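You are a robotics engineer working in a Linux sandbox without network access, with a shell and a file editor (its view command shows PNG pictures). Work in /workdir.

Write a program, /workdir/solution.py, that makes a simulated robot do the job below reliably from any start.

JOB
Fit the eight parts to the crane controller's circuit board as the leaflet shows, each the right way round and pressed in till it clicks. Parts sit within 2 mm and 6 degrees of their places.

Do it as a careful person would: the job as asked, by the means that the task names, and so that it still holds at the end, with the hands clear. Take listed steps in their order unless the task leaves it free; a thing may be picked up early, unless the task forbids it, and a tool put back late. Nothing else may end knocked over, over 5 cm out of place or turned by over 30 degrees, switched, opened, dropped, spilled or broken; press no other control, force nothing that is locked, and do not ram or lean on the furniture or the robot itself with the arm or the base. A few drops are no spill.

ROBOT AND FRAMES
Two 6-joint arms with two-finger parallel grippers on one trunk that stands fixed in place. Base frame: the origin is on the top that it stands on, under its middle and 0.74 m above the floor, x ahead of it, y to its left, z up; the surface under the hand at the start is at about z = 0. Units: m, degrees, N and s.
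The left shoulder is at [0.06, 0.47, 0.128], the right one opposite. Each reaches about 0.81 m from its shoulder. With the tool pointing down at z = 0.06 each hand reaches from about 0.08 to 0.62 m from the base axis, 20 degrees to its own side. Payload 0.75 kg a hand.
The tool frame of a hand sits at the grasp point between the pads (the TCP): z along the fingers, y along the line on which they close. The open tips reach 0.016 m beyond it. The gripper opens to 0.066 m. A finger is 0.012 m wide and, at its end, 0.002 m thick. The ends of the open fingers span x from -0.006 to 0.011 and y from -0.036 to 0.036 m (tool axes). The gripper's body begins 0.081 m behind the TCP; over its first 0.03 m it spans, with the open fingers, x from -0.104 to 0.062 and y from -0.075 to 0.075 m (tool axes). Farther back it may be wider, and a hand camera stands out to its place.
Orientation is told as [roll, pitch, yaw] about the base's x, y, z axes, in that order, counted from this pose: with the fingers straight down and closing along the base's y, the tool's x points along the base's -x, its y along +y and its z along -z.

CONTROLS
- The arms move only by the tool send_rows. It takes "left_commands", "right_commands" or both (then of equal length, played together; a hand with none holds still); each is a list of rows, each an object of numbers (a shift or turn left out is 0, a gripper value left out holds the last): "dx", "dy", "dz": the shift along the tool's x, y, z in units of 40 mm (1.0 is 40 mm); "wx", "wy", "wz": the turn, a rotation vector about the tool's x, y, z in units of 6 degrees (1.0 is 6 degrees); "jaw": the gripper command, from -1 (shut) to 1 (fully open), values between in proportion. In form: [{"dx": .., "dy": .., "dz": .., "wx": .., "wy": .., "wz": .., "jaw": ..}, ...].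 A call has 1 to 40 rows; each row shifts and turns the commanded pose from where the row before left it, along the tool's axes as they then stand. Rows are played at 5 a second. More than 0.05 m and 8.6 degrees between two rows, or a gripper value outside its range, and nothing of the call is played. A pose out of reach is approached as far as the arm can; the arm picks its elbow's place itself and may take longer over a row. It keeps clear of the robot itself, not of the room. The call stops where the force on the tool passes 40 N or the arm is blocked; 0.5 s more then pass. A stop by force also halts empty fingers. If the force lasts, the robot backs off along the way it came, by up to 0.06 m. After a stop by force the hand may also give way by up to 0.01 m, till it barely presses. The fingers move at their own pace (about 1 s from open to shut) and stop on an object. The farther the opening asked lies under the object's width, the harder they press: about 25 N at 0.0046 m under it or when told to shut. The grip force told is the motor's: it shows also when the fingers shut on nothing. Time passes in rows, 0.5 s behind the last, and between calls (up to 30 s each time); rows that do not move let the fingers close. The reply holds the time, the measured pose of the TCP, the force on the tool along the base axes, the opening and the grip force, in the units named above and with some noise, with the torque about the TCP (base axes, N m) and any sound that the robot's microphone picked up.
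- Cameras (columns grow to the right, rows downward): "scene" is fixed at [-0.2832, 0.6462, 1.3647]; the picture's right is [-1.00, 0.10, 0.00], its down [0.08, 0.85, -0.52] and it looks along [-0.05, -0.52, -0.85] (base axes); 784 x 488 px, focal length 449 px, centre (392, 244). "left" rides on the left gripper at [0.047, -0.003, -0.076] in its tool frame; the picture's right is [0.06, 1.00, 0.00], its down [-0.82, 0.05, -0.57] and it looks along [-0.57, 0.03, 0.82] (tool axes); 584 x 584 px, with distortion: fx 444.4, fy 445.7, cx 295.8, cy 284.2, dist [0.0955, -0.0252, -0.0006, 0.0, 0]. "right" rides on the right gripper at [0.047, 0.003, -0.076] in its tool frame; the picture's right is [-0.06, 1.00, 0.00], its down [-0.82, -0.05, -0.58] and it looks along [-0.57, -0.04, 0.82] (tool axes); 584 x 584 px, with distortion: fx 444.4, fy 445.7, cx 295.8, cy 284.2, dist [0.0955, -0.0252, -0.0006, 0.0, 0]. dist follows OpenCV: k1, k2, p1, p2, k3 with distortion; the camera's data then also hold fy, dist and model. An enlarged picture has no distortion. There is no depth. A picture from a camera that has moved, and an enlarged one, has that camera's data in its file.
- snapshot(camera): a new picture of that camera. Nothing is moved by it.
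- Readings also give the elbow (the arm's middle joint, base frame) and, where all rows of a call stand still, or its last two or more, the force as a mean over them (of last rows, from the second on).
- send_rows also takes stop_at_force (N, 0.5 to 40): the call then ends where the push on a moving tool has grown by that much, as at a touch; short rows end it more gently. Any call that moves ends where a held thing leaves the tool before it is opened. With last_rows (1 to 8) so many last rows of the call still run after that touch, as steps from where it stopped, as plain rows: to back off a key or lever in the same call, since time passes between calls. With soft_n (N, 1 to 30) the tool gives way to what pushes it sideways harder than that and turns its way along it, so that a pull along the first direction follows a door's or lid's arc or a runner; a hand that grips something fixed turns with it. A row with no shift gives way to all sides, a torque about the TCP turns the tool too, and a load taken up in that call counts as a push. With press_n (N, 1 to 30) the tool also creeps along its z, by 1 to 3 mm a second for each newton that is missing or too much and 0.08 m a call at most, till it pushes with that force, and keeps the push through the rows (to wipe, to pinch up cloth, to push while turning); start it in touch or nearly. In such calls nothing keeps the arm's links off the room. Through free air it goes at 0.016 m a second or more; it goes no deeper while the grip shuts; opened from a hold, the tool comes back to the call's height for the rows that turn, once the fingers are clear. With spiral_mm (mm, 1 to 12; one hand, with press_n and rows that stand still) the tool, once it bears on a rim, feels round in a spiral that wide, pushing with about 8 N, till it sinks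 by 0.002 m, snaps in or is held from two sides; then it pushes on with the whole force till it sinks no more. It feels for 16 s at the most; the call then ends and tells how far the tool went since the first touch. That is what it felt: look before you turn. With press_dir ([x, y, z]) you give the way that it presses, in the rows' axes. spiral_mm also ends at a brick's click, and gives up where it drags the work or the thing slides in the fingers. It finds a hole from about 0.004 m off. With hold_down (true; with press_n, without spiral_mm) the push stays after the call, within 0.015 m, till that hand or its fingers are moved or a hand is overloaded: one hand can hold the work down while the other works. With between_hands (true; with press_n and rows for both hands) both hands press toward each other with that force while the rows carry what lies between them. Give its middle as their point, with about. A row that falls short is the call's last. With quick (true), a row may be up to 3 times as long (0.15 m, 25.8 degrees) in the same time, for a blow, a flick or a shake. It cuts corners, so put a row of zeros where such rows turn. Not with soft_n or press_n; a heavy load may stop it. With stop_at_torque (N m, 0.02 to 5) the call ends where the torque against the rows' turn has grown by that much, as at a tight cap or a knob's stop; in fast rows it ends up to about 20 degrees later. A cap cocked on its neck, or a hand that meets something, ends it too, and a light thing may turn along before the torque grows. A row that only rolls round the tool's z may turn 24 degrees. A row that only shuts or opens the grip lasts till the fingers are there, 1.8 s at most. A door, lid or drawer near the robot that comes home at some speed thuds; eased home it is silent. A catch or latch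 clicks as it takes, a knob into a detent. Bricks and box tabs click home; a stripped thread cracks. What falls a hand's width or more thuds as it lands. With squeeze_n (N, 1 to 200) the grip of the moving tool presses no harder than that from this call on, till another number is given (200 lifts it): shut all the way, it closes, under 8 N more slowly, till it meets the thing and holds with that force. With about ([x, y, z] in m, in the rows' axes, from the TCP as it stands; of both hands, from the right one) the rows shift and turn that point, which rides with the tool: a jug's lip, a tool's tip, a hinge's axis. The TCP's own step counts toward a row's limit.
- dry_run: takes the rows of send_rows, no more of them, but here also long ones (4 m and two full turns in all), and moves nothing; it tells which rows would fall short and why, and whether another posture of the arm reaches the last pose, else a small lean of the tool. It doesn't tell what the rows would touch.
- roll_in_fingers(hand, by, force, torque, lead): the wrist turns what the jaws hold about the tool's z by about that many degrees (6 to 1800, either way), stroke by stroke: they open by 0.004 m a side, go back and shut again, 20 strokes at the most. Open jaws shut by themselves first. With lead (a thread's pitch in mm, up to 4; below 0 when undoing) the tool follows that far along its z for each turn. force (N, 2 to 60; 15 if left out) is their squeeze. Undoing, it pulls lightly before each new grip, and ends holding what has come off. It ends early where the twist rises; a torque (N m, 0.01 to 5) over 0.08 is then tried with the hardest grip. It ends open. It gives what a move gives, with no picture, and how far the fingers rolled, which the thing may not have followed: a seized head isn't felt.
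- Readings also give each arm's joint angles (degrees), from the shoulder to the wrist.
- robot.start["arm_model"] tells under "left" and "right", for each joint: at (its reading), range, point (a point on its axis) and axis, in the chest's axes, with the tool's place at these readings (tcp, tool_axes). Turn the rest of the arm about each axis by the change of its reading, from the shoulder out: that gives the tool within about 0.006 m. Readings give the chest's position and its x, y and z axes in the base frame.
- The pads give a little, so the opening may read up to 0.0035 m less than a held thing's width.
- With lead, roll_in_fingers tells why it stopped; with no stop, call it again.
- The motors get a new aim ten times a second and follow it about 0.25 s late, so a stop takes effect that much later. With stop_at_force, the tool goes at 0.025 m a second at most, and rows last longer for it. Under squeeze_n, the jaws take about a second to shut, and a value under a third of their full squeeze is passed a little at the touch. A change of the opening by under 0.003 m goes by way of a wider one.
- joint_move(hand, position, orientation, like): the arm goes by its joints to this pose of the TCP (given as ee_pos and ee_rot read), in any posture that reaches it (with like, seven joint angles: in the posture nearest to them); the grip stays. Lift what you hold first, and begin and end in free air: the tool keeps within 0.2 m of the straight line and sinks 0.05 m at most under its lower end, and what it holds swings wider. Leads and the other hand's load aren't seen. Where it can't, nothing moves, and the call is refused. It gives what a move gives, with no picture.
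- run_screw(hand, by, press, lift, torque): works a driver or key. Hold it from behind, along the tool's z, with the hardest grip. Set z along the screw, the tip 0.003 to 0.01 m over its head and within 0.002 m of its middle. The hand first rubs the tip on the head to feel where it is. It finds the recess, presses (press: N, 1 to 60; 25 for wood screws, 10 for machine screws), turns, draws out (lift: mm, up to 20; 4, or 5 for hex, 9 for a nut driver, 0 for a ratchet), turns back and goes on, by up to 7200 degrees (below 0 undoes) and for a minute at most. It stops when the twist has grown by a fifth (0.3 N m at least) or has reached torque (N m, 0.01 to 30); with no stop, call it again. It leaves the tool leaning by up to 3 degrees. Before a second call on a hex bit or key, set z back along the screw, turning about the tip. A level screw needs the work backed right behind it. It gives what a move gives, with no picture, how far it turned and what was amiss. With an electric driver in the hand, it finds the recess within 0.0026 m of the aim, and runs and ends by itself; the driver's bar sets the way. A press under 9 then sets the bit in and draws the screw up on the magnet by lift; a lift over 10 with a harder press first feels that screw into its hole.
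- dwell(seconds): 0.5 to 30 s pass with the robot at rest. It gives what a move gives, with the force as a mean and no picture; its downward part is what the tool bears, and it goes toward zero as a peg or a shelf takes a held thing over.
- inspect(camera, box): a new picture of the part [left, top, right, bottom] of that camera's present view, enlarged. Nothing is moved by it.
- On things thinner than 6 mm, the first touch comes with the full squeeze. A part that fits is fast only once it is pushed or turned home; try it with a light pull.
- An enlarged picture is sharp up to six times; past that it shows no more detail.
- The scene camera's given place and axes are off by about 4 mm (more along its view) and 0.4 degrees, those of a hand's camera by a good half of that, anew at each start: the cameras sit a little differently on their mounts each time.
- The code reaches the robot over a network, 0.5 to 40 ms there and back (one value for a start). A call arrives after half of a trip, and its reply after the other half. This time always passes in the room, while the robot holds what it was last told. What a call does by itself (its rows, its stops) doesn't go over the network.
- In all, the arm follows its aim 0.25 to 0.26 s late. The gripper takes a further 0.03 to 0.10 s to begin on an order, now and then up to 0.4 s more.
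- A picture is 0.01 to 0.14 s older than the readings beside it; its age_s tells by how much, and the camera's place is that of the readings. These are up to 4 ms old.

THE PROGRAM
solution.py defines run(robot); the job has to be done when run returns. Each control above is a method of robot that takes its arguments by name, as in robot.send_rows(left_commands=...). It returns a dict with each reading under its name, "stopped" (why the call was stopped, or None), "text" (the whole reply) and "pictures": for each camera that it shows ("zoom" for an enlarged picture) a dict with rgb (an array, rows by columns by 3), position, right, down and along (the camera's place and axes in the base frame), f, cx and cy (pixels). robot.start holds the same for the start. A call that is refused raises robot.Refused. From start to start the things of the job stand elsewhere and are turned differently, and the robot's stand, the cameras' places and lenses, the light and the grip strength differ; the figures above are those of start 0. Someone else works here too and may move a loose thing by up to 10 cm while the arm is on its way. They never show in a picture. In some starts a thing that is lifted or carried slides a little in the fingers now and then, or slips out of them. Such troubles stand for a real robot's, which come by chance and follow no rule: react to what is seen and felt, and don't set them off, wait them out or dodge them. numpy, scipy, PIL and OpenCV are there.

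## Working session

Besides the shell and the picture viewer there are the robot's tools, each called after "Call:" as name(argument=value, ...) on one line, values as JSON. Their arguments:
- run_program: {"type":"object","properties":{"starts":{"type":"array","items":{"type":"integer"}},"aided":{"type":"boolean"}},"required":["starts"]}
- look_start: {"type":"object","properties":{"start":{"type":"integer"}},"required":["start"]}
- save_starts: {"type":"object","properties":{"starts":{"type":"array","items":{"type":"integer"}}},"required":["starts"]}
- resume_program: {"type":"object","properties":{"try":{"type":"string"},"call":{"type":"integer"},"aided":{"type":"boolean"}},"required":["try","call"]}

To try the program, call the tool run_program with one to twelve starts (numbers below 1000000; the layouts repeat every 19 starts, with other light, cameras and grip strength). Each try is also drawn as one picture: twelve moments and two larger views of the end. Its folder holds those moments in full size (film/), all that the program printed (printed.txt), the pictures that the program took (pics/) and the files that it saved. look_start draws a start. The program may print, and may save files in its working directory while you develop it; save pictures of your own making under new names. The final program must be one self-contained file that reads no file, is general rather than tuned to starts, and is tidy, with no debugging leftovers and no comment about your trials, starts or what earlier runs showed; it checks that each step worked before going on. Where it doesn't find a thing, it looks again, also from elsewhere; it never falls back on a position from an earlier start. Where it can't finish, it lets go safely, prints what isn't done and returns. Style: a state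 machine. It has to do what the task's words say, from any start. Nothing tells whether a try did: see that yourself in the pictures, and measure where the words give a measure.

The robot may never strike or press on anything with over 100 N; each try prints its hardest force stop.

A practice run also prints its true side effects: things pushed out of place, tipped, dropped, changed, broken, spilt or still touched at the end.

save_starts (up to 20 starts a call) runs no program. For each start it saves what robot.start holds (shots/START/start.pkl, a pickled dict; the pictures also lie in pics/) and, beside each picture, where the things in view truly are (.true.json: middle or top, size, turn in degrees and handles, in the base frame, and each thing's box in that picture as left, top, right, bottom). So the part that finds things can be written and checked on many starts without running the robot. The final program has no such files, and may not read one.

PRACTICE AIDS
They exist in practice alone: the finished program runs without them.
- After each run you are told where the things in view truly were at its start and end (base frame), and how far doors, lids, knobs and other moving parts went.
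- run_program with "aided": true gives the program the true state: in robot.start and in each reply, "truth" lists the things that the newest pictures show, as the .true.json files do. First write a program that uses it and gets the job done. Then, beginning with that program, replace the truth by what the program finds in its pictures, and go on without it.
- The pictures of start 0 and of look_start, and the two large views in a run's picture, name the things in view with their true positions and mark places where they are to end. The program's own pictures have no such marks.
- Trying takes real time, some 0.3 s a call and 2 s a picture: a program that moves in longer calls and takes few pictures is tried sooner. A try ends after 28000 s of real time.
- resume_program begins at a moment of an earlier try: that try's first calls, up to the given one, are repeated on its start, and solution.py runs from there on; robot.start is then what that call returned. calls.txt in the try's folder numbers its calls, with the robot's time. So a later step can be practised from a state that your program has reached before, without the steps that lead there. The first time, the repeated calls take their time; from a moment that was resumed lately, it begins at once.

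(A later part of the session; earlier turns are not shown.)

```bash
cd /workdir; cat src/g_plan.py
```

```text
# ---------------------------------------------------------------- planning

BACK = 32.0


def pinch(axis, side, place, tilt=0.0, bite=0.0):
    """Tool poses in a part's frame with the fingertips `bite` beyond a place."""
    closing = side * np.eye(3)[axis]
    rot = np.c_[np.cross(closing, -Z), closing, -Z] @ spin(np.multiply.outer(tilt, Y))
    return pose(rot, place + rot @ (bite * Z - TIP))


def same_poses(kind, m):
    """All the poses in which the part lies just as it does in m."""
    if kind.twins == 0:
        if np.hypot(m[2, 0], m[2, 1]) > 0.1:
            return m @ pose(spin(heading(m[2, :2]) * Z))[None]
        return m @ pose(spin(np.outer(np.arange(0, 180, 15), Z)))
    return m[None]


def moves_to_stand(up):
    """How many turnings over it takes to stand a part up that has this direction upward."""
    return np.digitize(angle(up, Z), [20, 128])


def come_to_rest(kind, rot, axis):
    """The rotation that a part, let go on the table, rolls into about this axis, and its fall."""
    rots = spin(np.outer(np.arange(-120, 121, 2), axis)) @ rot
    heights = -((kind.hull - kind.weight) @ rots[:, 2].T).min(0)
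    k = 60
    while 0 < k < 120 and min(heights[k - 1], heights[k + 1]) < heights[k] - 1e-6:
        k += 1 if heights[k + 1] < heights[k - 1] else -1
    return rots[k], heights[60] - heights[k]


class Plan:
    """An arm takes a part by `grasp` (the tool in the part's frame) and brings it to `goal`."""

    def __init__(self, arm, start, grasp, width, opening, merit):
        self.arm, self.start, self.grasp, self.merit = arm, start, grasp, merit
        self.width, self.opening = width, opening
        self.goal, self.resting, self.fits = None, None, False

    def to(self, goal, merit, resting=None):
        plan = Plan(self.arm, self.start, self.grasp, self.width, self.opening, self.merit + merit)
        plan.goal, plan.resting, plan.fits = goal, resting, resting is None
        return plan


class Planner:
    """Chooses how to take a part and where to bring it. `daring` is the room it may lack."""

    def __init__(self, room, arms, thing, slot, daring=0.0):
        self.room, self.arms, self.kind, self.slot = room, arms, slot.kind, slot
        self.blocks, self.daring = room.blocks(thing), daring
        self.seatings = {}

    def ease(self, arm, tools):
        """How well an arm gets at these tool poses and away from them; under 0 if it can't."""
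        margin = arm.solve(np.array([tools, tools @ shift(-BACK * Z), shift(BACK * Z) @ tools]))[1].min(0)
        across = (tools[:, 1, 3] * arm.pivots[0, 1] < 0) & (tools[:, 0, 3] < 120)
        return np.where((margin > 4) & ~across, np.minimum(margin, 30) / 8, -100)

    def spare(self, tools, width):
        poses = np.array([tools @ shift(-back * Z) for back in (0, 8, 18, BACK)])
        return (self.room.clearance(poses, width, self.blocks) - [[0], [0], [1], [3]]).min(0) + self.daring

    def picks(self, m, grasps, widths):
        """Plans, as yet without a goal, for those of the grasps that can be made."""
        plans = []
        for start in same_poses(self.kind, m):
            for width in np.unique(widths):
                chosen = grasps[(widths == width) & ((start @ grasps)[:, 2, 2] < -0.45)]
                if len(chosen):
                    wide, narrow = min(width + 15, OPEN), width + 8
                    spares = np.array([self.spare(start @ chosen, wide), self.spare(start @ chosen, narrow)])
                    merits = np.where(spares < 0, -100, np.minimum(spares, 4) - [[0], [2.5]])
                    plans += [Plan(None, start, grasp, width, (wide, narrow)[merit.argmax()], merit.max())
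                              for grasp, merit in zip(chosen, merits.T) if merit.max() > -50]
        if not plans:
            return []
        tools = np.array([plan.start @ plan.grasp for plan in plans])
        return [Plan(arm, plan.start, plan.grasp, plan.width, plan.opening, plan.merit + ease)
                for arm in self.arms for plan, ease in zip(plans, self.ease(arm, tools)) if ease > 0]

    def seating(self, plan):
        """The best of the seats that suit the part for this arm and grasp, and its merit."""
        key = plan.arm.side, plan.grasp.tobytes()
        if key not in self.seatings:
            turns = {0: (0, 90, 180, 270), 1: (0,), 2: (0, 180)}[self.kind.twins]
            seats = self.room.board @ self.slot.seat @ pose(spin(np.outer(turns, Z)))
            tools = seats @ plan.grasp
            view = self.room.over_board(tools[:, :3, 3] + 55 * tools[:, :3, 0])
            spare = self.room.clearance(shift(4 * Z) @ tools, plan.width + 10, self.blocks)
            ease = self.ease(plan.arm, tools)
            merits = 2 * ease + np.clip(view, -20, 20) / 4 - 100 * ((spare < -self.daring) | (ease < 2.2))
            self.seatings[key] = seats[merits.argmax()], merits.max()
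        return self.seatings[key]

    def fitting(self, m):
        """The best plan that takes the part straight to its slot, or None."""
        grasps = [(pinch(axis, side, height * Z), width)
                  for axis, width, height in self.kind.grips for side in (-1, 1)]
        plans = [plan.to(*self.seating(plan)) for plan in self.picks(m, *map(np.array, zip(*grasps)))]
        return max((plan for plan in plans if plan.merit > 0), key=lambda plan: plan.merit, default=None)

    def spots(self, near):
        """Open, level places to put the part down, the handiest first."""
        room, radius = self.room, self.kind.radius
        grid = np.array(list(itertools.product(np.arange(-330, 331, 22.0), np.arange(-200, 131, 22.0), [0])))
        spots = carry(room.board, grid)
        spots[:, 2] = room.ground(spots)
        rim = spots[:, None] + np.c_[ring(12) * (radius + 12), np.zeros(12)]
        level = (room.ground(rim) == spots[:, 2:]).all(1) & (room.over_board(spots) < -radius - 35)
        others = [block for block in self.blocks if block.high[2] > WOOD_HEIGHT + 1]
        free = np.min([block.distance(spots + 4 * Z) for block in others], 0) - radius
        cost = (norm((spots - room.board[:3, 3])[:, :2], axis=1) + 0.3 * norm(spots - near, axis=1)
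                - 2.0 * np.minimum(free, 55) + 25 * (spots[:, 2] == 0))
        chosen = []
        for k in np.argsort(cost):
            if level[k] and free[k] > 15 and spots[k, 0] > 110 and all(norm(spots[k] - s) > 40 for s in chosen):
                chosen.append(spots[k])
        return np.array(chosen).reshape(-1, 3)

    def turnings(self, plans):
        """For each plan the best tilt at which to put the part down: merit, tilt, plan, rest."""
        kind, tilts = self.kind, np.arange(-66, 67, 6.0)
        tools = pose(spin(np.outer(tilts, Y)) @ DOWN)
        out, known = [], {}
        for plan in plans:
            key = plan.grasp.tobytes()
            if key not in known:
                parts = tools @ inv(plan.grasp)
                lowest = (kind.hull @ parts[:, 2, :3].T).min(0) + parts[:, 2, 3]
                spare = self.room.clearance(shift(np.outer(-lowest, Z)) @ tools, plan.width, []) + self.daring
                known[key] = (-1e9, 0, None)
                for k in np.flatnonzero(spare > 0):
                    rests = [come_to_rest(kind, spin(off * Y) @ parts[k, :3, :3], Y) for off in (0, -5, 5)]
                    left = max(moves_to_stand(rot[2]) for rot, _ in rests)
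                    shaky = max(kind.apart(rests[0][0], rot) for rot, _ in rests) > 12
                    merit = (min(spare[k], 4) - 30 * left - 12 * shaky - 1.2 * rests[0][1]
                             - abs(tilts[k]) / 15)
                    known[key] = max(known[key], (merit, tilts[k], rests[0][0]), key=lambda t: t[0])
            merit, tilt, rest = known[key]
            if rest is not None:
                slant = angle((plan.start @ plan.grasp)[:3, 2], -Z)
                out.append((plan.merit + merit - slant / 15, tilt, plan, rest))
        return sorted(out, key=lambda t: -t[0])

    def set_downs(self, plan, tilt, rest, spots):
        """Plans that put the part down on these spots with the tool at this tilt, the best first."""
        kind, yaws = self.kind, spin(np.outer(np.arange(0, 360, 30), Z))
        rots = np.tile(yaws @ spin(tilt * Y) @ DOWN @ plan.grasp[:3, :3].T, (len(spots), 1, 1))
        where, rests = np.repeat(spots, len(yaws), 0), np.tile(yaws @ rest, (len(spots), 1, 1))

        def standing(r):
            return pose(r, where - (r @ kind.weight) * [1, 1, 0] - np.outer((kind.hull @ r[:, 2].T).min(0), Z))

        goals = standing(rots)
        spare = self.spare(goals @ plan.grasp, min(plan.width + 12, OPEN))
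        merits = (np.where(spare > 0, np.minimum(spare, 5), -100) + self.ease(plan.arm, goals @ plan.grasp)
                  - 0.25 * (np.arange(len(goals)) // len(yaws)))
        return [plan.to(goals[k], merits[k], standing(rests)[k]) for k in np.argsort(-merits) if merits[k] > -50]

    def laying(self, plan):
        """The best plan that puts down a part that is already in the hand, or None."""
        spots = self.spots(plan.start[:3, 3])[:16]
        for _, tilt, _, rest in self.turnings([plan]):
            return next(iter(self.set_downs(plan, tilt, rest, spots)), None)
        return None

    def moving(self, m, look_ahead=True, better_only=False):
        """The best plan that puts the part down more nearly upright, or handier. Or None."""
        tilts = np.arange(-180, 180, 7.5)
        grasps = [(grasp, width) for axis, width, across, height in self.kind.holds for side in (-1, 1)
                  for grasp in pinch(axis, side, across * np.eye(3)[1 - axis] + height * Z, tilts, 3.0)]
        grasps += [(grasp, width) for axis, width, height in self.kind.grips for side in (-1, 1)
                   for grasp in pinch(axis, side, height * Z, np.arange(-30, 31, 10.0))]
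        options = self.turnings(self.picks(m, *map(np.array, zip(*grasps))))
        spots, now = self.spots(m[:3, 3]), moves_to_stand(m[2, :3])
        for left in range(now + (not better_only)):
            tried = set()
            for _, tilt, plan, rest in options:
                way = plan.arm.side, plan.width, np.sign(tilt), np.sign((plan.start @ plan.grasp)[2, 0])
                if moves_to_stand(rest[2]) != left or way in tried or len(tried) > 5:
                    continue
                tried.add(way)
                reachable = spots[norm((spots - plan.arm.pivots[1])[:, :2], axis=1) < 640][:12]
                downs = self.set_downs(plan, tilt, rest, reachable) if len(reachable) else []
                if downs and not look_ahead:
                    return downs[0]
                for down in downs[:60 if left == 0 else 6]:
                    if self.fitting(down.resting) if left == 0 else self.moving(down.resting, False, True):
                        return down
        return None


def choose_plan(room, arms, thing, slot):
    for daring in (0.0, 1.5, 4.0):
        planner = Planner(room, arms, thing, slot, daring)
        plan = planner.fitting(thing.pose) or planner.moving(thing.pose)
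        if plan:
            return plan
    return None


def route(room, arm, goal, blocks, load=None):
    """Joint angles to go through so as to get to `goal` clear of everything."""
    def raised(q, height):
        tool = arm.forward(q)
        inward = unit((arm.pivots[1] - tool[:3, 3]) * [1, 1, 0])
        for pull in (0, 0.5, 1.2):
            up, margin = arm.solve(shift(height * (Z + pull * inward)) @ tool, q)
            if margin > 0:
                return up
        return q

    def spare(path):
        legs = [np.linspace(a, b, int(np.abs(b - a).max() / 2.5) + 2) for a, b in zip([arm.q] + path, path)]
        tools = arm.forward(np.vstack(legs))
        from_ends = np.minimum(*(norm(tools[:, :3, 3] - tools[k, :3, 3], axis=1) for k in (0, -1)))
        wanted = np.minimum(0.3 * from_ends, 16)
        return (room.clearance(tools, max(arm.width, arm.asked), blocks, load) - wanted).min()

    paths = [[goal]]
    for height in (35, 80, 140):
        if spare(paths[-1]) > 0:
            return paths[-1]
        above = raised(arm.q, height), raised(goal, height)
        paths.append([above[0], above[1], goal])
    return max(paths, key=spare)


def viewpoint(room, arm, point, bearing, leans, distances, keep_from=()):
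    """Joint angles for a look at a point, along a bearing if one is wanted. None if there are none."""
    options = np.array(list(itertools.product(np.arange(0, 360, 20.0) + (bearing or 0), leans, distances)))
    tools, blocks = arm.aimed(point, *options.T, raised=0.1), room.blocks()
    q, margin = arm.solve(tools)
    merit = (np.minimum(margin, 20) / 4 - np.abs(q - arm.q).max(1) / 40
             - np.abs(options[:, 1] - leans[0]) / 5 - np.abs(options[:, 2] - distances[0]) / 20
             + np.minimum(room.in_sight((tools @ arm.mount)[:, :3, 3], point, blocks), 10))
    if bearing is not None:
        merit -= np.abs(wrap(options[:, 0] - bearing)) / 6
    for other in keep_from:
        merit -= np.maximum(80 - np.abs(wrap(options[:, 0] - other)), 0) / 4
    across = (tools[:, 1, 3] * arm.pivots[0, 1] < 0) & (tools[:, 0, 3] < 120)
    allowed = (margin > 5) & ~across & (room.clearance(tools, OPEN, blocks) > 10)
    return q[np.where(allowed, merit, -1e9).argmax()] if allowed.any() else None
```

```bash
cd /workdir; cat src/h_job.py; cat dev/dbg.py dev/build.py dev/x_run.py dev/show.py
```

```text
# ---------------------------------------------------------------- the job

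class Job:
    """The state machine. Each state is a method that returns the next one."""

    def __init__(self, robot):
        self.robot, self.room = robot, Room()
        self.arms = [Arm(robot, side) for side in ("right", "left")]
        self.active, self.parked = self.arms[0], set()
        self.candidates, self.blanks, self.last_seen = [], [], None
        self.scans = self.searches = self.setbacks = self.turns = self.misses = 0
        self.slot = self.thing = self.plan = self.held = self.seat = None

    # -- getting about

    def move(self, arm, goal, pace=40.0):
        load = None if self.held is None else carry(self.held, self.slot.kind.hull)
        arm.follow(route(self.room, arm, goal, self.room.blocks(), load), pace, rest=1)

    def park(self, arm):
        if arm not in self.parked:
            self.move(arm, arm.solve(pose(DOWN, [200, np.copysign(400, arm.pivots[0, 1]), 250]))[0])
            self.parked.add(arm)

    def travel(self, arm, goal, pace=40.0):
        for other in self.arms:
            if other is not arm:
                self.park(other)
        self.active = arm
        self.parked.discard(arm)
        self.move(arm, goal, pace)

    def go_look(self, arms, point, bearing, leans, distances, keep_from=()):
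        """Brings the first of these arms that can do it to look at a point, and returns that arm."""
        for arm in arms:
            q = viewpoint(self.room, arm, point, bearing, leans, distances, keep_from)
            if q is not None:
                arm.asked = OPEN
                self.travel(arm, q)
                return arm
        return None

    def arms_for(self, point):
        return sorted(self.arms, key=lambda arm: norm(point - arm.pivots[1]) - 120 * (arm is self.active))

    # -- looking

    def sight_board(self, arm, picture, search):
        """Finds the board in a picture and calibrates the arms by it. Tells if it was found."""
        room = self.room
        guesses = ([] if room.board is None else [room.board]) + (board_guesses(picture) if search else [])
        fit = max((Fit(room.board_shape, [picture], guess).by_edges(9, 6, 4, 2, 1) for guess in guesses),
                  key=lambda tried: tried.support)
        DEBUG.note("board", pose=fit.pose, quality=fit.quality, count=fit.count)  #DBG
        if fit.quality < 0.45 or fit.count < 500:
            return False
        arm.note_sighting(picture, fit)
        if room.board is None:
            room.board = pose(spin(heading(fit.pose[:3, 0]) * Z), [*fit.pose[:2, 3], BOARD_HEIGHT])
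        room.board = calibrate(self.arms, room.board, False)
        room.refresh()
        return True

    def scan(self, points, turns):
        """Wide pictures of these places, each by the nearer arm, turned so far from straight out."""
        pictures = []
        for point, turn in itertools.product(points, turns):
            arms = sorted(self.arms, key=lambda arm: norm(point - arm.pivots[1]))
            arm = self.go_look(arms, point, heading(point - arms[0].pivots[1]) + turn, (-10, 0, -20), (330, 300))
            if arm:
                pictures.append(arm.snapshot())
                DEBUG.note("survey", scan=self.scans)  #DBG
        self.scans += 1
        return pictures

    def take_candidates(self, pictures):
        self.candidates = [
            found for found in find_things(pictures, self.room)
            if all(norm(found.point - thing.point) > thing.kind.radius + 6 for thing in self.room.things)]
        for found in self.candidates:
            found.merit *= 0.3 ** sum(norm(found.point - blank) < 25 for blank in self.blanks)
        self.candidates.sort(key=lambda found: -found.merit)
        DEBUG.say("candidates", *["%s %s %.2f" % (t.kind.colour, t.point.round()[:2], t.merit) for t in self.candidates[:10]])  #DBG

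    def wanted(self, kinds, examined=False):
        """How many parts of these kinds are neither fitted nor known (nor examined)."""
        return (sum(slot.kind in kinds and not slot.filled for slot in self.room.slots)
                - sum(thing.kind in kinds and (thing.pose is not None or not examined)
                      for thing in self.room.things))

    def sight_held(self, picture):
        """Finds the part between the fingers."""
        arm, kind = self.plan.arm, self.slot.kind
        if not -4.5 < arm.width - self.plan.width < 2:
            raise Trouble(f"the {kind.name} is not gripped as meant")
        fit = relocate(kind, picture, arm.tool @ self.held, (2, 8, 2, 3, 0.7, 3), arm.tool[:3, :3])
        DEBUG.note("part", kind=kind.name, pose=fit.pose, quality=fit.quality, expected=arm.tool @ self.held, what="held")  #DBG
        DEBUG.say("held", fit.quality, fit.count, step_between(self.held, inv(arm.tool) @ fit.pose))  #DBG
        if fit.quality < 0.28:
            raise Trouble(f"the {kind.name} is not to be seen in the hand")
        self.held = inv(arm.tool) @ fit.pose

    def sight_seat(self, picture, seat):
        """Where a picture, with the part on or over its slot, shows that seat to be."""
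        room = self.room
        fit = Fit(room.board_shape, [picture], room.board, (0.3, 0.3, 0.6, 3, 3, 3))
        fit.by_edges(4, 2.5, 1.5, 0.8, 0.5)
        DEBUG.note("hover", pose=fit.pose, quality=fit.quality, count=fit.count, filled=[s.filled for s in room.slots])  #DBG
        DEBUG.say("board", fit.quality, fit.count, step_between(seat, fit.pose @ inv(room.board) @ seat))  #DBG
        if fit.quality < 0.35:
            raise Trouble("the board is not to be seen")
        return fit.pose @ inv(room.board) @ seat

    def measure(self):
        """Finds, in one picture, the part in the hand and its seat."""
        arm = self.plan.arm
        picture = arm.snapshot()
        self.sight_held(picture)
        self.seat = self.sight_seat(picture.without([carry(arm.tool @ self.held, self.slot.kind.hull)]),
                                    self.plan.goal)

    def off_seat(self):
        """The turn and shift by which the part in the hand is off its seat."""
        return step_between(self.seat, self.plan.arm.tool @ self.held)

    def bear_down(self, arm, clicks):
        """Presses harder step by step till there is a click. Tells if there was one."""
        for _ in range(9):
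            done = arm.clicks > clicks
            arm.push(-3.5 * Z)
            DEBUG.say("push", arm.tool[:3, 3], arm.force, arm.reply.get("heard"))  #DBG
            if done or arm.force[2] > 30:
                break
        arm.relax()
        return arm.clicks > clicks

    # -- states

    def start(self):
        for arm in self.arms:
            picture = Picture(self.robot.start["pictures"][arm.side], np.eye(4))
            arm.plain_mount = finger_mount(picture, arm.plain_mount, arm.width)[0]
        return self.find_board

    def find_board(self):
        for y, bearing in ((-60, 40), (100, 60), (-220, 20), (-60, 120), (100, 120)):
            arm = self.go_look(self.arms[:1], np.array([240.0, y, 25]), bearing, (0,), (330, 300))
            if arm and self.sight_board(arm, arm.snapshot(), True):
                return self.calibrate_arms
        return self.give_up

    def calibrate_arms(self):
        for arm in self.arms:
            out, pictures = heading(self.room.board[:3, 3] - arm.pivots[1]), []
            for turn, lean, distance in ((0, -15, 300), (70, 10, 270), (140, -10, 220), (0, 15, 200),
                                         (-70, 0, 240), (-140, -10, 220)):
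                if self.go_look([arm], self.room.board[:3, 3], out + turn, (lean, 0), (distance, 270)):
                    pictures.append(arm.snapshot())
                    self.sight_board(arm, pictures[-1], len(arm.sightings) < 3)
            arm.gains = white_balance(pictures)
            DEBUG.say(arm.side, len(arm.sightings), arm.errors, arm.gains, self.room.board[:3, 3])  #DBG
        return self.survey

    def survey(self):
        room = self.room
        places = [(-90, -130), (-90, 130), (-270, 130), (-270, -130), (90, -130), (90, 130), (270, 130), (270, -130)]
        pictures = self.scan(carry(room.board, np.c_[places, np.zeros(8)]), [(0, 70, -70, 140)[self.scans % 4]])
        if room.leaflet is None:
            room.leaflet, room.cloths = find_leaflet(pictures, room.board), find_cloths(pictures, room)
            room.refresh()
        self.take_candidates(pictures)
        return self.take_stock

    def search(self):
        """Looks round the place where a part was last seen, and failing that over the whole table."""
        if self.last_seen is None:
            self.searches += 1
            return self.survey if self.searches < 6 else self.give_up
        point, self.last_seen = self.last_seen, None
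        self.take_candidates(self.scan([point], (-80, 0, 80)))
        return self.take_stock

    def take_stock(self):
        """Goes on to examine a thing, to search for one, or to fit the next part."""
        room = self.room
        self.slot = next((slot for slot in room.slots if not slot.filled), None)
        if self.slot is None:
            return self.finish
        for thing in list(self.candidates):
            if self.wanted(look_alikes(thing.kind)) > 0 and thing.merit > 0.11 / (1 + self.searches) ** 2:
                room.things.append(thing)
                self.candidates.remove(thing)
        unknown = [thing for thing in room.things if thing.pose is None]
        if unknown:
            self.thing = min(unknown, key=lambda thing: norm(thing.point - self.active.pivots[1]))
            return self.examine
        if self.last_seen is not None or all(thing.kind is not self.slot.kind for thing in room.things):
            return self.search
        return self.choose

    def examine(self):
        """Tells what a thing is and how it lies, from close by and from two sides or more."""
        thing, arms = self.thing, self.arms_for(self.thing.point)
        kinds = [kind for kind in look_alikes(thing.kind) if self.wanted([kind], True) > 0]
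        pictures, bearings, bearing, best = [], [], None, None
        while len(pictures) < 4:
            arm = self.go_look(arms, thing.point, bearing, (15, 5, 25, -10), (170, 200, 150), bearings)
            if arm is None:
                break
            arms = [arm]
            pictures.append(arm.close_up(thing.point, thing.kind.radius + 28))
            bearings.append(heading(pictures[-1].camera[:3, 2]))
            if len(pictures) > 1:
                seen = [recognise(kind, pictures[-3:], thing.point, self.room) for kind in kinds]
                best = max(filter(None, seen), key=lambda sighting: sighting.merit, default=None)
                DEBUG.sighted(seen, best, thing, self, pictures, kinds)  #DBG
                if best is None or best.quality > 0.4 and best.lead > (28 if len(pictures) == 2 else 12):
                    break
                bearing = heading(best.pose[:3, 1]) + 180 * (len(pictures) % 2)
        if best and best.quality > 0.3 and best.merit > 40:
            thing.kind = best.kind
            thing.settle(shift(-np.clip(self.room.hovering(best.kind, best.pose), -6, 6) * Z) @ best.pose)
        else:
            self.room.things.remove(thing)
            self.blanks.append(thing.point)
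            if thing.merit > 0.11:
                self.last_seen, self.candidates = thing.point, []
        return self.take_stock

    def choose(self):
        things = [thing for thing in self.room.things if thing.kind is self.slot.kind]
        self.thing = min(things, key=lambda thing: angle(thing.pose[:3, 2], Z))
        self.plan = choose_plan(self.room, self.arms, self.thing, self.slot)
        self.turns += 1
        if self.turns > 14:
            return self.give_up
        if self.plan is None:
            raise Trouble(f"there is no way to take the {self.slot.kind.name}")
        DEBUG.planned(self)  #DBG
        DEBUG.checkpoint(self)  #DBG
        return self.pick

    def pick(self):
        plan, arm, thing, kind = self.plan, self.plan.arm, self.thing, self.thing.kind
        arm.asked = plan.opening
        self.travel(arm, arm.solve(plan.start @ plan.grasp @ shift(-BACK * Z))[0])
        fit = relocate(kind, arm.close_up(thing.point, kind.radius + 22), plan.start, (1.5, 1.5, 4, 5, 5, 5))
        moved = step_between(plan.start, fit.pose, kind.centre)
        DEBUG.note("part", kind=kind.name, pose=fit.pose, quality=fit.quality, expected=plan.start, what="pick")  #DBG
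        DEBUG.say("relocated", fit.quality, moved)  #DBG
        if fit.quality < 0.33 or norm(moved) > 14:
            raise Trouble(f"the {kind.name} is not where it was")
        goal = fit.pose @ plan.grasp
        for tolerance in (1.3, 1.8, 2.4):
            miss = arm.dip(goal, -BACK * goal[:3, 2], 0.8)[3:] @ goal[:3, :3]
            DEBUG.say("reach", miss, arm.force)  #DBG
            if miss[2] < -6:
                raise Trouble(f"the fingers don't get round the {kind.name}")
            if norm(miss * [1, 0.5, 0.8]) < tolerance:
                break
        arm.grip(0)
        DEBUG.say("gripped", arm.width, plan.width)  #DBG
        held = inv(arm.tool) @ fit.pose
        self.held = shift(-carry(held, carry(plan.grasp, TIP))[1] * Y) @ held
        self.room.things.remove(thing)
        arm.slide(35 * Z)
        self.sight_held(arm.close_up(carry(arm.tool @ self.held, kind.centre), kind.radius + 14))
        return self.line_up if plan.fits else self.put_down

    def put_down(self):
        plan, arm, kind = self.plan, self.plan.arm, self.slot.kind
        self.travel(arm, arm.solve(shift(30 * Z) @ plan.goal @ inv(self.held))[0], 25.0)
        goal = shift(-4 * Z) @ plan.goal @ inv(self.held)
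        miss = arm.dip(goal, 34 * Z, 3.0, False)
        DEBUG.say("down", miss, arm.force)  #DBG
        if miss[5] < 2.5:
            arm.push(-4 * Z)
        arm.relax()
        self.held, self.thing = None, Thing(kind, carry(plan.resting, kind.centre))
        self.room.things.append(self.thing)
        arm.grip(min(plan.width + 12, OPEN))
        arm.slide(BACK * unit(0.3 * Z - arm.tool[:3, 2]))
        return self.take_stock

    def line_up(self):
        """Brings the part over its slot and sees exactly how it hangs there."""
        plan, arm = self.plan, self.plan.arm
        hover = shift((self.slot.mouth + 10) * Z) @ plan.goal @ inv(self.held)
        self.travel(arm, arm.solve(shift(30 * Z) @ hover)[0], 25.0)
        miss = arm.dip(hover, 30 * Z, 1.5)
        DEBUG.say("hover", miss)  #DBG
        self.measure()
        self.aim, self.misses = np.zeros(3), 0
        return self.insert

    def insert(self):
        """Lowers the part into its slot and presses it home. Tries again if it lands beside it."""
        arm, slot, clicks = self.plan.arm, self.slot, self.plan.arm.clicks
        tool = self.plan.goal @ inv(self.held)
        if (self.misses > 5 or angle(tool[:3, 2], -Z) > 16 or arm.solve(tool, arm.q)[1] < 3
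                or self.room.clearance(tool, arm.width, self.room.fixed) < -3):
            raise Trouble(f"the {slot.kind.name} doesn't go in as it is held")
        arm.dip(shift(self.aim + (slot.mouth - 5) * Z) @ self.seat @ inv(self.held), 30 * Z, 0.35, False)
        off = self.off_seat()
        DEBUG.say("dipped", off, arm.force, arm.reply.get("heard"))  #DBG
        if norm(off[3:5]) < 1.6 or off[5] < slot.mouth - 1.8:
            clicked = self.bear_down(arm, clicks)
            self.measure()
            DEBUG.say("pressed", clicked, self.off_seat())  #DBG
            if clicked or self.off_seat()[5] < 1.2:
                self.clicked = clicked
                return self.let_go
        self.misses += 1
        self.aim[:2] -= 0.6 * np.clip(off[3:5], -2, 2)
        arm.slide((slot.mouth + 8) * Z)
        self.measure()
        return self.insert

    def let_go(self):
        arm, self.held = self.plan.arm, None
        self.last_seen = self.seat[:3, 3]
        arm.grip(self.plan.width + 9)
        arm.slide(36 * Z)
        return self.check

    def check(self):
        """Sees that the part sits in its slot."""
        arm, kind = self.plan.arm, self.slot.kind
        arm.grip(OPEN)
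        picture = arm.snapshot()
        self.seat = self.sight_seat(picture.without([carry(self.plan.goal, kind.hull)], 4), self.plan.goal)
        fit = relocate(kind, picture, self.seat, (3, 3, 2, 0.7, 0.7, 3))
        off = step_between(self.seat, fit.pose)
        DEBUG.note("part", kind=kind.name, pose=fit.pose, quality=fit.quality, expected=self.seat, what="check")  #DBG
        DEBUG.say("checked", fit.quality, off, self.clicked, DEBUG.true_near("", self.seat[:3, 3]))  #DBG
        if fit.quality < 0.3 or norm(off[3:5]) > 2.5:
            raise Trouble(f"the {kind.name} is not in its slot")
        if not self.clicked and self.misses < 8:
            return self.press
        self.slot.filled, self.last_seen = True, None
        self.room.refresh()
        self.searches = self.setbacks = self.turns = 0
        return self.take_stock

    def press(self):
        """Presses on a part that stands in its slot, with the shut fingertips."""
        arm, kind, clicks = self.plan.arm, self.slot.kind, self.plan.arm.clicks
        self.misses = max(self.misses + 1, 7)
        rot = align(arm.tool[:3, 2], -Z) @ arm.tool[:3, :3]
        arm.grip(0)
        arm.dip(pose(rot, carry(self.seat, (kind.top - 3) * Z) - rot @ TIP), 30 * Z, 0.8, False)
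        self.clicked = self.bear_down(arm, clicks)
        arm.slide(26 * Z)
        return self.check

    def recover(self):
        """After a setback: puts down what is in the hand, backs off, and forgets how the part lay."""
        arm, room = self.active, self.room
        self.setbacks += 1
        if self.held is not None and arm.width > 5:
            arm.slide(20 * Z)
            plan = Plan(arm, arm.tool @ self.held, inv(self.held), arm.width + 1, arm.width + 12, 0)
            self.plan = Planner(room, [arm], None, self.slot, 2.0).laying(plan)
            if self.plan and self.setbacks < 12:
                return self.put_down
        if self.held is not None:
            self.held, self.last_seen = None, arm.tool[:3, 3] * [1, 1, 0] + 20 * Z
            arm.grip(max(arm.width + 10, 30))
        elif self.thing in room.things:
            self.thing.pose = None
        if arm.tool[2, 3] < 90:
            arm.slide(40 * unit(Z - arm.tool[:3, 2]))
        if self.setbacks > 9:
            return self.give_up
        return self.find_board if room.board is None else self.take_stock

    def give_up(self):
        print("Not fitted:", ", ".join(slot.kind.name for slot in self.room.slots if not slot.filled))
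        return self.finish

    def finish(self):
        for arm in sorted(self.arms, key=lambda arm: arm is not self.active):
            arm.asked = OPEN
            self.park(arm)
        return None


def run(robot):
    job = Job(robot)
    go_through(job, job.start)


def go_through(job, state):
    while state:
        DEBUG.say("--", state.__name__)  #DBG
        try:
            state = state()
        except Trouble as trouble:
            print(trouble)
            DEBUG.say("TROUBLE", trouble)  #DBG
            state = job.recover if job.setbacks < 14 and state != job.finish else None
import pickle,numpy as np,cv2,time
np.set_printoptions(precision=2,suppress=True,linewidth=200)
tried=[]; moves=[]; pics=[]; on=False; robot=None; notes=[]; calls=0; truth={}; clock=0.0
def slim(r): return {k:v for k,v in r.items() if k not in('pictures','truth')}
class Counted:
    def __init__(s,r): s._r=r; s.start=r.start; s.Refused=r.Refused; take(r.start)
    def __getattr__(s,n):
        f=getattr(s._r,n)
        def g(**k):
            global calls
            calls+=1; r=f(**k); take(r); return r
        return g
def take(r):
    global clock,last_truth
    clock=r.get('time',clock)
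    if r.get('pictures') and r.get('truth') is not None: last_truth=r['truth']
last_truth=None
def begin(r):
    global on,robot
    on=True; robot=Counted(r); return robot
def say(*a):
    print('[%d %.0fs]'%(calls,clock),*[('%.2f'%x if isinstance(x,(float,np.floating)) else x) for x in a],file=open('log.txt','a'))
def sent(arm,last,rows,options):
    if on: moves.append(dict(side=arm.side,call=calls,cmd=np.array(last),q=arm.q.copy(),opt=options,n=len(rows),r=slim(arm.reply),lag=arm.lag.copy(),aim=getattr(arm,'aim',None)))
def picture(arm,data,pic):
    pic.index=len(pics)
    if on: pics.append(dict(side=arm.side,call=calls,data=dict(data,rgb=cv2.imencode('.jpg',data['rgb'][:,:,::-1],[cv2.IMWRITE_JPEG_QUALITY,97,cv2.IMWRITE_JPEG_SAMPLING_FACTOR,cv2.IMWRITE_JPEG_SAMPLING_FACTOR_444])[1]),q=arm.q.copy(),gains=arm.gains,width=arm.width,camera=pic.camera,tool=arm.tool,time=arm.reply['time'],truth=last_truth))
def note(tag,**k):
    if on: notes.append(dict(tag=tag,pic=len(pics)-1,call=calls,**k))
def save():
    pickle.dump(dict(moves=moves,pics=pics,notes=notes,start=slim(robot.start)),open('dbg.pkl','wb'))
def load(run):
    import glob
    d=pickle.load(open(glob.glob(f'/workdir/runs/{run}*/dbg.pkl')[0],'rb'))
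    for p in d['pics']: p['data']['rgb']=cv2.imdecode(p['data']['rgb'],1)[:,:,::-1].copy()
    return d
def repic(S,p):
    return S.Picture(p['data'],p['camera'],p.get('gains',1.)).without([S.carry(p['tool'],c) for c in S.finger_solids(p['width'])])
def bgr(pic,gamma=.8,mask=True):
    im=(255*(np.clip(pic.image[:,:,::-1],0,255)/255.)**gamma).astype(np.uint8).copy()
    if mask: im[pic.free==0]=im[pic.free==0]//2+np.uint8([60,0,0])
    return im
def draw(S,shape,pic,m,col=(0,255,255),im=None,gamma=.8):
    if im is None: im=bgr(pic,gamma)
    for u in S.Edges(shape,pic,m).uv: cv2.circle(im,tuple(np.round(u*16).astype(int)),14,col,-1,cv2.LINE_AA,4)
    return im

def true_near(name,point):
    T=[t for t in last_truth or [] if 'tilt' in t and t['size'][0]<.06]
    if not T: return None
    t=min(T,key=lambda t:np.linalg.norm(np.array(t['centre'])*1000-point))
    return t['name'][:6],np.array(t['centre'])*1000,t['yaw'],t['tilt']
def sighted(seen,best,thing,job,pictures,kinds):
    import S
    note('examine',pics=[p.index for p in pictures[-3:]],point=thing.point,kinds=[k.name for k in kinds],board=job.room.board)
    if best: note('part',kind=best.kind.name,pose=best.pose,quality=best.quality,thing=thing.point,n=0)
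    else: note('none',kind=thing.kind.name,thing=thing.point)
    say('seen',[s and (s.kind.name[:6],round(s.merit),round(s.lead),round(float(s.quality),2)) for s in seen],
        best and (S.carry(best.pose,best.kind.centre).round(),round(S.heading(best.pose[:3,0])),round(S.angle(best.pose[:3,2],S.Z)),'low %.1f'%S.carry(best.pose,best.kind.hull)[:,2].min()),'TRUE',true_near('',thing.point))
def planned(job):
    import S
    p=job.plan; say('plan',job.slot.kind.name,p.arm.side,'fits' if p.fits else 'down at %s rest %d'%(p.goal[:3,3].round(),S.angle(p.resting[:3,2],S.Z)),'width',p.width,p.opening,'slant',round(S.angle((p.start@p.grasp)[:3,2],-S.Z)),round(S.angle((p.goal@p.grasp)[:3,2],-S.Z)))
class P(pickle.Pickler):
    def persistent_id(s,o):
        import S
        if o is robot: return 'robot'
        if isinstance(o,S.Kind): return o.name
class U(pickle.Unpickler):
    def persistent_load(s,i):
        import S
        return robot if i=='robot' else next(k for k in S.KINDS if k.name==i)
def checkpoint(job):
    if on: P(open('job%d.pkl'%calls,'wb')).dump(job)
def restore(path):
    global calls
    import re; calls=int(re.findall(r'job(\d+)',path)[-1]); return U(open(path,'rb')).load()
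"""build.py dev [extra.py] | final"""
import glob,sys
mode=sys.argv[1] if len(sys.argv)>1 else 'dev'
text=''.join(open(f).read() for f in sorted(glob.glob('/workdir/src/*.py')))
dev=text.replace('import itertools\n',"import itertools\nimport sys; sys.path.insert(0,'/workdir/dev'); import dbg as DEBUG\n",1)
open('/workdir/dev/S.py','w').write(dev)
if mode=='final': open('/workdir/solution.py','w').write(''.join(l for l in text.splitlines(True) if '#DBG' not in l))
elif mode=='dev': open('/workdir/solution.py','w').write("import sys; sys.path.insert(0,'/workdir/dev')\nfrom S import *\n"+(open(sys.argv[2]).read() if len(sys.argv)>2 else ''))


_run = run
def run(robot):
    try:
        _run(DEBUG.begin(robot))
    finally:
        DEBUG.save()
"""show.py run first last [step] : tiles pictures with their overlays"""
import sys; sys.path.insert(0,'/workdir/dev')
import dbg,S
from S import *
from tile import tile
K={k.name:k for k in KINDS}
d=dbg.load(sys.argv[1]); a,b=int(sys.argv[2]),int(sys.argv[3]); size=int(sys.argv[4]) if len(sys.argv)>4 else 400; ims=[]; lab=[]
for i,p in enumerate(d['pics']):
    if not a<=p['call']<=b: continue
    pic=dbg.repic(S,p); im=dbg.bgr(pic,.8,False); hull=[]
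    for n in d['notes']:
        if n['pic']!=i: continue
        if n['tag']=='part': dbg.draw(S,K[n['kind']],pic,n['pose'],im=im); hull=[carry(n['pose'],K[n['kind']].hull)]
        if n['tag']=='hover':
            room=Room()
            for s,f in zip(room.slots,n['filled']): s.filled=f
            room.refresh(); dbg.draw(S,room.board_shape,pic.without(hull),n['pose'],(255,0,255),im=im)
    ims.append(cv2.resize(im,(size,size),interpolation=cv2.INTER_AREA)); lab.append('%d %s'%(p['call'],p['side'][0]))
cv2.imwrite('/tmp/o.png',tile(ims,min(len(ims),1900//size),lab))
```

```bash
cd /workdir; grep -v -e push runs/012_start13/log.txt | cut -c1-230 | sed 's/array//g; s/np.float64//g; s/  */ /g' | tail -75; tail -30 runs/012_start13/calls.txt | cut -c1-200
```

```text
[211 363s] -- examine
[215 372s] seen [('termin', 143, 17, 0.15)] (([256., -15., 20.]), 142, 90, 'low 12.1') TRUE ('proces', ([263., 19., 33.]), -90.0, 0)
[217 379s] seen [('termin', 178, 20, 0.18)] (([257., -23., 28.]), 156, 90, 'low 19.9') TRUE ('proces', ([263., 19., 33.]), -90.0, 0)
[219 383s] seen [('termin', 134, 23, 0.23)] (([257., -25., 23.]), 179, 90, 'low 15.7') TRUE ('proces', ([263., 19., 33.]), -90.0, 0)
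[219 383s] -- take_stock
[219 383s] -- examine
[223 391s] seen [('termin', 140, 8, 0.19)] (([292., 33., 21.]), -130, 90, 'low 13.0') TRUE ('proces', ([263., 19., 33.]), -90.0, 0)
[225 401s] seen [('termin', 202, 12, 0.16)] (([295., 36., 23.]), 124, 90, 'low 15.6') TRUE ('proces', ([263., 19., 33.]), -90.0, 0)
[227 407s] seen [('termin', 264, 6, 0.21)] (([295., 36., 36.]), -101, 90, 'low 28.5') TRUE ('proces', ([263., 19., 33.]), -90.0, 0)
[227 407s] -- take_stock
[227 407s] -- examine
[231 415s] seen [('termin', 426, 135, 0.74)] (([ 290., -169., 25.]), -16, 0, 'low 13.6') TRUE ('termin', ([ 291., -166., 25.]), -16.0, 0)
[231 415s] -- take_stock
[231 415s] -- examine
[235 422s] seen [('displa', -714, 78, 0.24)] (([271., 20., -14.]), 90, 119, 'low -26.6') TRUE ('proces', ([263., 19., 33.]), -90.0, 0)
[237 426s] seen [('displa', -506, 7, 0.26)] (([264., 23., 4.]), 15, 66, 'low -11.5') TRUE ('proces', ([263., 19., 33.]), -90.0, 0)
[239 433s] seen [('displa', -572, 6, 0.23)] (([263., 23., 2.]), -14, 65, 'low -13.3') TRUE ('proces', ([263., 19., 33.]), -90.0, 0)
[239 433s] -- take_stock
[239 433s] -- examine
[244 448s] seen [('displa', -44, 2, 0.36)] (([546., 236., 14.]), 115, 56, 'low -4.5') TRUE ('displa', ([470., 151., 10.]), 0.0, 0)
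[246 453s] seen [('displa', -483, 19, 0.11)] (([537., 240., 44.]), -72, 69, 'low 24.0') TRUE ('displa', ([470., 151., 10.]), 0.0, 0)
[248 463s] seen [None] None TRUE ('displa', ([470., 151., 10.]), 0.0, 0)
[248 463s] -- take_stock
[248 463s] -- examine
[252 468s] seen [None] None TRUE ('displa', ([470., 151., 10.]), 0.0, 0)
[252 468s] -- take_stock
[252 468s] -- examine
[256 474s] seen [None] None TRUE ('motor ', ([264., 258., 12.]), 119.0, 0)
[256 474s] -- take_stock
[256 474s] -- examine
[260 480s] seen [('displa', 114, 26, 0.44)] (([472., 151., 7.]), -1, 1, 'low -2.9') TRUE ('displa', ([470., 151., 10.]), 0.0, 0)
[262 486s] seen [('displa', -659, 35, 0.21)] (([497., 154., -21.]), -6, 180, 'low -31.3') TRUE ('displa', ([470., 151., 10.]), 0.0, 0)
[264 497s] seen [('displa', -439, 31, 0.26)] (([474., 149., 28.]), 161, 104, 'low 11.1') TRUE ('displa', ([470., 151., 10.]), 0.0, 0)
[264 497s] -- take_stock
[264 497s] -- search
[264 497s] -- survey
[281 524s] candidates black [ 98. 365.] 0.13 black [ 25. 365.] 0.12 green [330. -95.] 0.09 green [330. -58.] 0.09 green [318. 42.] 0.07 green [325. -10.] 0.07 green [292. -10.] 0.07 green [ 285. -120.] 0.06 green [280. -92.] 0.06
[281 524s] -- take_stock
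[281 524s] -- examine
[283 532s] TROUBLE the left arm fell short
[283 532s] -- recover
[284 534s] -- take_stock
[284 534s] -- examine
[285 535s] TROUBLE the left arm fell short
[285 535s] -- recover
[285 535s] -- take_stock
[285 535s] -- examine
[286 536s] TROUBLE the left arm fell short
[286 536s] -- recover
[286 536s] -- take_stock
[286 536s] -- examine
[287 536s] TROUBLE the left arm fell short
[287 536s] -- recover
[287 536s] -- take_stock
[287 536s] -- examine
[288 537s] TROUBLE the left arm fell short
[288 537s] -- recover
[288 537s] -- take_stock
[288 537s] -- examine
[289 538s] TROUBLE the left arm fell short
[289 538s] -- recover
[289 538s] -- take_stock
[289 538s] -- examine
[290 539s] TROUBLE the left arm fell short
[290 539s] -- recover
[290 539s] -- take_stock
[290 539s] -- examine
[291 539s] TROUBLE the left arm fell short
[291 539s] -- recover
[291 539s] -- take_stock
[291 539s] -- examine
[292 540s] TROUBLE the left arm fell short
[292 540s] -- recover
[292 540s] -- give_up
[292 540s] -- finish
264 496.6 s inspect
265 504.8 s send_rows
266 504.8 s snapshot
267 506.6 s send_rows
268 506.7 s snapshot
269 508.5 s send_rows
270 508.5 s snapshot
271 511.1 s send_rows
272 511.1 s snapshot
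273 513.3 s send_rows
274 517.7 s send_rows
275 517.7 s snapshot
276 520.0 s send_rows
277 520.0 s snapshot
278 521.8 s send_rows
279 521.8 s snapshot
280 524.0 s send_rows
281 524.0 s snapshot
282 530.0 s send_rows
283 531.9 s send_rows
284 533.6 s send_rows
285 534.6 s send_rows
286 535.5 s send_rows
287 536.2 s send_rows
288 537.0 s send_rows
289 537.8 s send_rows
290 538.6 s send_rows
291 539.4 s send_rows
292 540.2 s send_rows
293 542.3 s send_rows
```

```bash
cd /workdir; grep -v -e push -e '-- take_stock' runs/012_start13/log.txt | cut -c1-230 | sed 's/array//g; s/np.float64//g; s/  */ /g' | head -95; ls runs/012_start13
```

```text
[0 0s] -- start
[0 0s] -- find_board
[3 5s] -- calibrate_arms
[15 26s] right 7 [-0.08 0.08 0.25 -1.84 0.6 0.56 0.07 -0.01 -0. 0. 0. 1.01 0.07 0.04 -0.01] [0.75 0.75 0.75] [290.33 -38.79 24.6 ]
[28 56s] left 6 [-0.03 -0.28 -0.32 0.72 -0.3 2.47 -0.17 0.52 0. 0.02 -0.59 -0.98 -0.04 0.01 0.06] [0.74 0.76 0.76] [288.07 -36.97 24.6 ]
[28 56s] -- survey
[45 79s] candidates black [460. 148.] 0.52 red [322. 165.] 0.36 rose [260. 250.] 0.29 rose [382. -22.] 0.27 green [ 292. -168.] 0.25 blue [115. 115.] 0.16 orange [ 188. -308.] 0.13 yellow [ 150. -175.] 0.12 green [248. -58.] 0.09 
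[45 79s] -- examine
[49 86s] seen [('relay', 359, 16, 0.75), ('speed ', 87, 14, 0.44)] (([ 189., -304., 11.]), 41, 0, 'low -2.5') TRUE ('relay', ([ 192., -303., 14.]), 40.0, 0)
[51 91s] seen [('relay', 379, 14, 0.75), ('speed ', 70, 47, 0.35)] (([ 189., -304., 12.]), 40, 0, 'low -1.9') TRUE ('relay', ([ 192., -303., 14.]), 40.0, 0)
[51 91s] -- examine
[55 100s] seen [('speed ', 308, 186, 0.8)] (([ 153., -188., 9.]), -172, 0, 'low 1.5') TRUE ('speed ', ([ 153., -187., 8.]), -7.0, 0)
[55 100s] -- examine
[59 107s] seen [('termin', -50, 5, 0.25)] (([ 292., -167., 41.]), 73, 131, 'low 24.4') TRUE ('termin', ([ 291., -166., 25.]), -16.0, 0)
[61 114s] seen [('termin', -9, 14, 0.24)] (([ 288., -167., 35.]), 157, 90, 'low 23.9') TRUE ('termin', ([ 291., -166., 25.]), -16.0, 0)
[63 120s] seen [('termin', -88, 30, 0.24)] (([ 291., -161., 44.]), 149, 45, 'low 30.0') TRUE ('termin', ([ 291., -166., 25.]), -16.0, 0)
[63 120s] -- examine
[67 128s] seen [('motor ', -65, 17, 0.22), ('cartri', 365, 179, 0.75)] (([386., -24., 24.]), 124, 0, 'low 13.1') TRUE ('cartri', ([386., -22., 25.]), 124.0, 0)
[67 128s] -- examine
[72 140s] seen [('proces', 649, 286, 0.59)] (([124., 133., 8.]), -116, 1, 'low 0.2') TRUE ('proces', ([124., 135., 8.]), -116.0, 0)
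[72 140s] -- examine
[76 148s] seen [('motor ', 465, 24, 0.75)] (([265., 256., 12.]), 118, 0, 'low -0.0') TRUE ('motor ', ([264., 258., 12.]), 119.0, 0)
[78 151s] seen [('motor ', 440, 21, 0.71)] (([265., 256., 11.]), 118, 0, 'low -1.0') TRUE ('motor ', ([264., 258., 12.]), 119.0, 0)
[78 151s] -- examine
[82 158s] seen [('motor ', 416, 42, 0.69)] (([328., 161., 25.]), 142, 0, 'low 12.5') TRUE ('motor ', ([327., 164., 26.]), 142.0, 0)
[82 158s] -- examine
[86 164s] seen [('displa', -1043, 30, 0.18)] (([499., 118., -74.]), 153, 180, 'low -84.2') TRUE ('displa', ([459., 148., 10.]), 10.0, 0)
[88 171s] seen [('displa', -523, 8, 0.22)] (([478., 145., -3.]), 110, 180, 'low -12.9') TRUE ('displa', ([459., 148., 10.]), 10.0, 0)
[90 179s] seen [('displa', -292, 11, 0.27)] (([471., 145., 24.]), -26, 103, 'low 6.8') TRUE ('displa', ([459., 148., 10.]), 10.0, 0)
[90 179s] -- search
[96 189s] candidates black [465. 150.] 0.11 black [345. 55.] 0.08 green [315. 45.] 0.08 green [255. -5.] 0.06 green [308. -2.] 0.05 green [252. -50.] 0.05 green [338. -2.] 0.04 green [260. 50.] 0.04 black [432. 210.] 0.03 bl
[96 189s] -- examine
[100 194s] seen [('displa', 175, 47, 0.47)] (([461., 147., 7.]), -171, 8, 'low -5.0') TRUE ('displa', ([459., 148., 10.]), 10.0, 0)
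[100 194s] -- choose
[100 194s] plan processor module left fits width 26 41 slant 1 0
[100 194s] -- pick
[102 199s] relocated 0.55 [-0.24 -0.28 -0.02 0.19 0.64 0.28]
[104 202s] reach [-0.2 0.8 1.07] [-0.1 -1.4 4. ]
[105 203s] gripped 25.20 26
[107 204s] held 0.52 303 [0.98 0.21 0.19 0.15 0.01 0.12]
[107 204s] -- line_up
[109 209s] hover [-0.12 0.16 0.09 -0.67 0.29 0.49]
[110 209s] held 0.39 302 [-1.14 -0.57 -0. -0.51 0.14 0.58]
[110 209s] board 0.78 210 [-0.02 0.06 -0.01 -0.19 0.53 0.3 ]
[110 209s] -- insert
[118 220s] dipped [-0.41 -0.33 0.03 0.49 -1.25 4.42] [-0.8 2. 9.5] None
[127 226s] held 0.40 302 [-0.64 2.56 0.1 0.35 0.1 -0.79]
[127 226s] board 0.83 137 [-0.02 0.02 -0.09 0.48 -0.22 0.09]
[127 226s] pressed False [-3.17 0.28 0.01 -0.06 -0.05 0.93]
[127 226s] -- let_go
[129 229s] -- check
[131 230s] board 0.72 356 [-0. 0.01 -0.04 0.28 0. -0.11]
[131 230s] checked 0.58 [-1.62 1.29 0. -0.21 0.23 1.54] False ('proces', ([263., 20., 36.]), -90.0, 2)
[131 230s] -- press
[138 238s] -- check
[140 239s] board 0.73 341 [-0.02 -0.01 -0.09 0.26 -0.37 -0.02]
[140 239s] checked 0.54 [ 2.56 4.81 0.39 -0.86 0.54 -0.61] True ('proces', ([263., 19., 33.]), -90.0, 0)
[140 239s] -- choose
[140 239s] plan display module left fits width 30 45 slant 8 0
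[140 239s] -- pick
[142 245s] relocated 0.39 [-3.67 -1.67 3.11 -1.96 3.28 4.16]
[150 255s] reach [1.05 0.66 1.7 ] [-1.5 0.2 2.4]
[153 259s] reach [ 0.9 0.21 -0.35] [-5. 3.8 1.4]
[154 261s] gripped 0.00 30
[156 262s] TROUBLE the display module is not gripped as meant
[156 262s] -- recover
[158 265s] -- search
[164 273s] candidates black [472. 152.] 0.12 green [315. 40.] 0.08 black [345. 55.] 0.05 green [308. -2.] 0.05 green [252. -50.] 0.05 green [ 288. -178.] 0.04 green [338. -2.] 0.04 black [572. 230.] 0.04 black [365. 215.] 0.03
[164 273s] -- examine
[168 278s] seen [('displa', 82, 15, 0.46)] (([473., 152., 5.]), 179, 0, 'low -5.4') TRUE ('displa', ([470., 151., 10.]), 0.0, 0)
[170 283s] seen [('displa', -172, 10, 0.34)] (([476., 156., -5.]), 0, 127, 'low -17.6') TRUE ('displa', ([470., 151., 10.]), 0.0, 0)
[172 289s] seen [('displa', -585, 21, 0.23)] (([489., 146., -17.]), -80, 180, 'low -27.2') TRUE ('displa', ([470., 151., 10.]), 0.0, 0)
[172 289s] -- search
[178 300s] candidates black [508. 232.] 0.07 green [330. 50.] 0.05 green [310. -2.] 0.05 green [252. -50.] 0.04 green [338. -2.] 0.03 green [302. -45.] 0.03 black [472. 152.] 0.03 black [380. 215.] 0.02 black [412. 220.] 0.02 g
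[178 300s] -- search
[178 300s] -- survey
[195 323s] candidates green [248. -58.] 0.10 black [265. 55.] 0.09 green [248. -92.] 0.08 green [245. -20.] 0.08 black [512. 232.] 0.08 green [292. 42.] 0.08 black [410. 215.] 0.08 green [ 292. -168.] 0.07 green [278. -92.] 0.06
[195 323s] -- examine
[199 331s] seen [('termin', 153, 1, 0.24)] (([263., -54., 34.]), -137, 177, 'low 23.0') TRUE ('proces', ([263., 19., 33.]), -90.0, 0)
[201 336s] seen [('termin', 186, 4, 0.23)] (([264., -55., 31.]), -90, 90, 'low 23.4') TRUE ('proces', ([263., 19., 33.]), -90.0, 0)
[203 344s] seen [('termin', 209, 8, 0.19)] (([267., -56., 23.]), -52, 90, 'low 15.2') TRUE ('proces', ([263., 19., 33.]), -90.0, 0)
[203 344s] -- examine
[207 350s] seen [('termin', 308, 23, 0.23)] (([248., -93., 25.]), 29, 90, 'low 17.4') TRUE ('termin', ([ 291., -166., 25.]), -16.0, 0)
[209 358s] seen [('termin', 193, 30, 0.27)] (([257., -91., 17.]), 71, 90, 'low 9.0') TRUE ('termin', ([ 291., -166., 25.]), -16.0, 0)
[211 363s] seen [('termin', 193, 38, 0.18)] (([256., -95., 24.]), -101, 90, 'low 16.0') TRUE ('termin', ([ 291., -166., 25.]), -16.0, 0)
[211 363s] -- examine
[215 372s] seen [('termin', 143, 17, 0.15)] (([256., -15., 20.]), 142, 90, 'low 12.1') TRUE ('proces', ([263., 19., 33.]), -90.0, 0)
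[217 379s] seen [('termin', 178, 20, 0.18)] (([257., -23., 28.]), 156, 90, 'low 19.9') TRUE ('proces', ([263., 19., 33.]), -90.0, 0)
[219 383s] seen [('termin', 134, 23, 0.23)] (([257., -25., 23.]), 179, 90, 'low 15.7') TRUE ('proces', ([263., 19., 33.]), -90.0, 0)
[219 383s] -- examine
[223 391s] seen [('termin', 140, 8, 0.19)] (([292., 33., 21.]), -130, 90, 'low 13.0') TRUE ('proces', ([263., 19., 33.]), -90.0, 0)
[225 401s] seen [('termin', 202, 12, 0.16)] (([295., 36., 23.]), 124, 90, 'low 15.6') TRUE ('proces', ([263., 19., 33.]), -90.0, 0)
[227 407s] seen [('termin', 264, 6, 0.21)] (([295., 36., 36.]), -101, 90, 'low 28.5') TRUE ('proces', ([263., 19., 33.]), -90.0, 0)
[227 407s] -- examine
[231 415s] seen [('termin', 426, 135, 0.74)] (([ 290., -169., 25.]), -16, 0, 'low 13.6') TRUE ('termin', ([ 291., -166., 25.]), -16.0, 0)
calls.txt
dbg.pkl
film
film.png
job100.pkl
job140.pkl
log.txt
pics
printed.txt
solution.py
```

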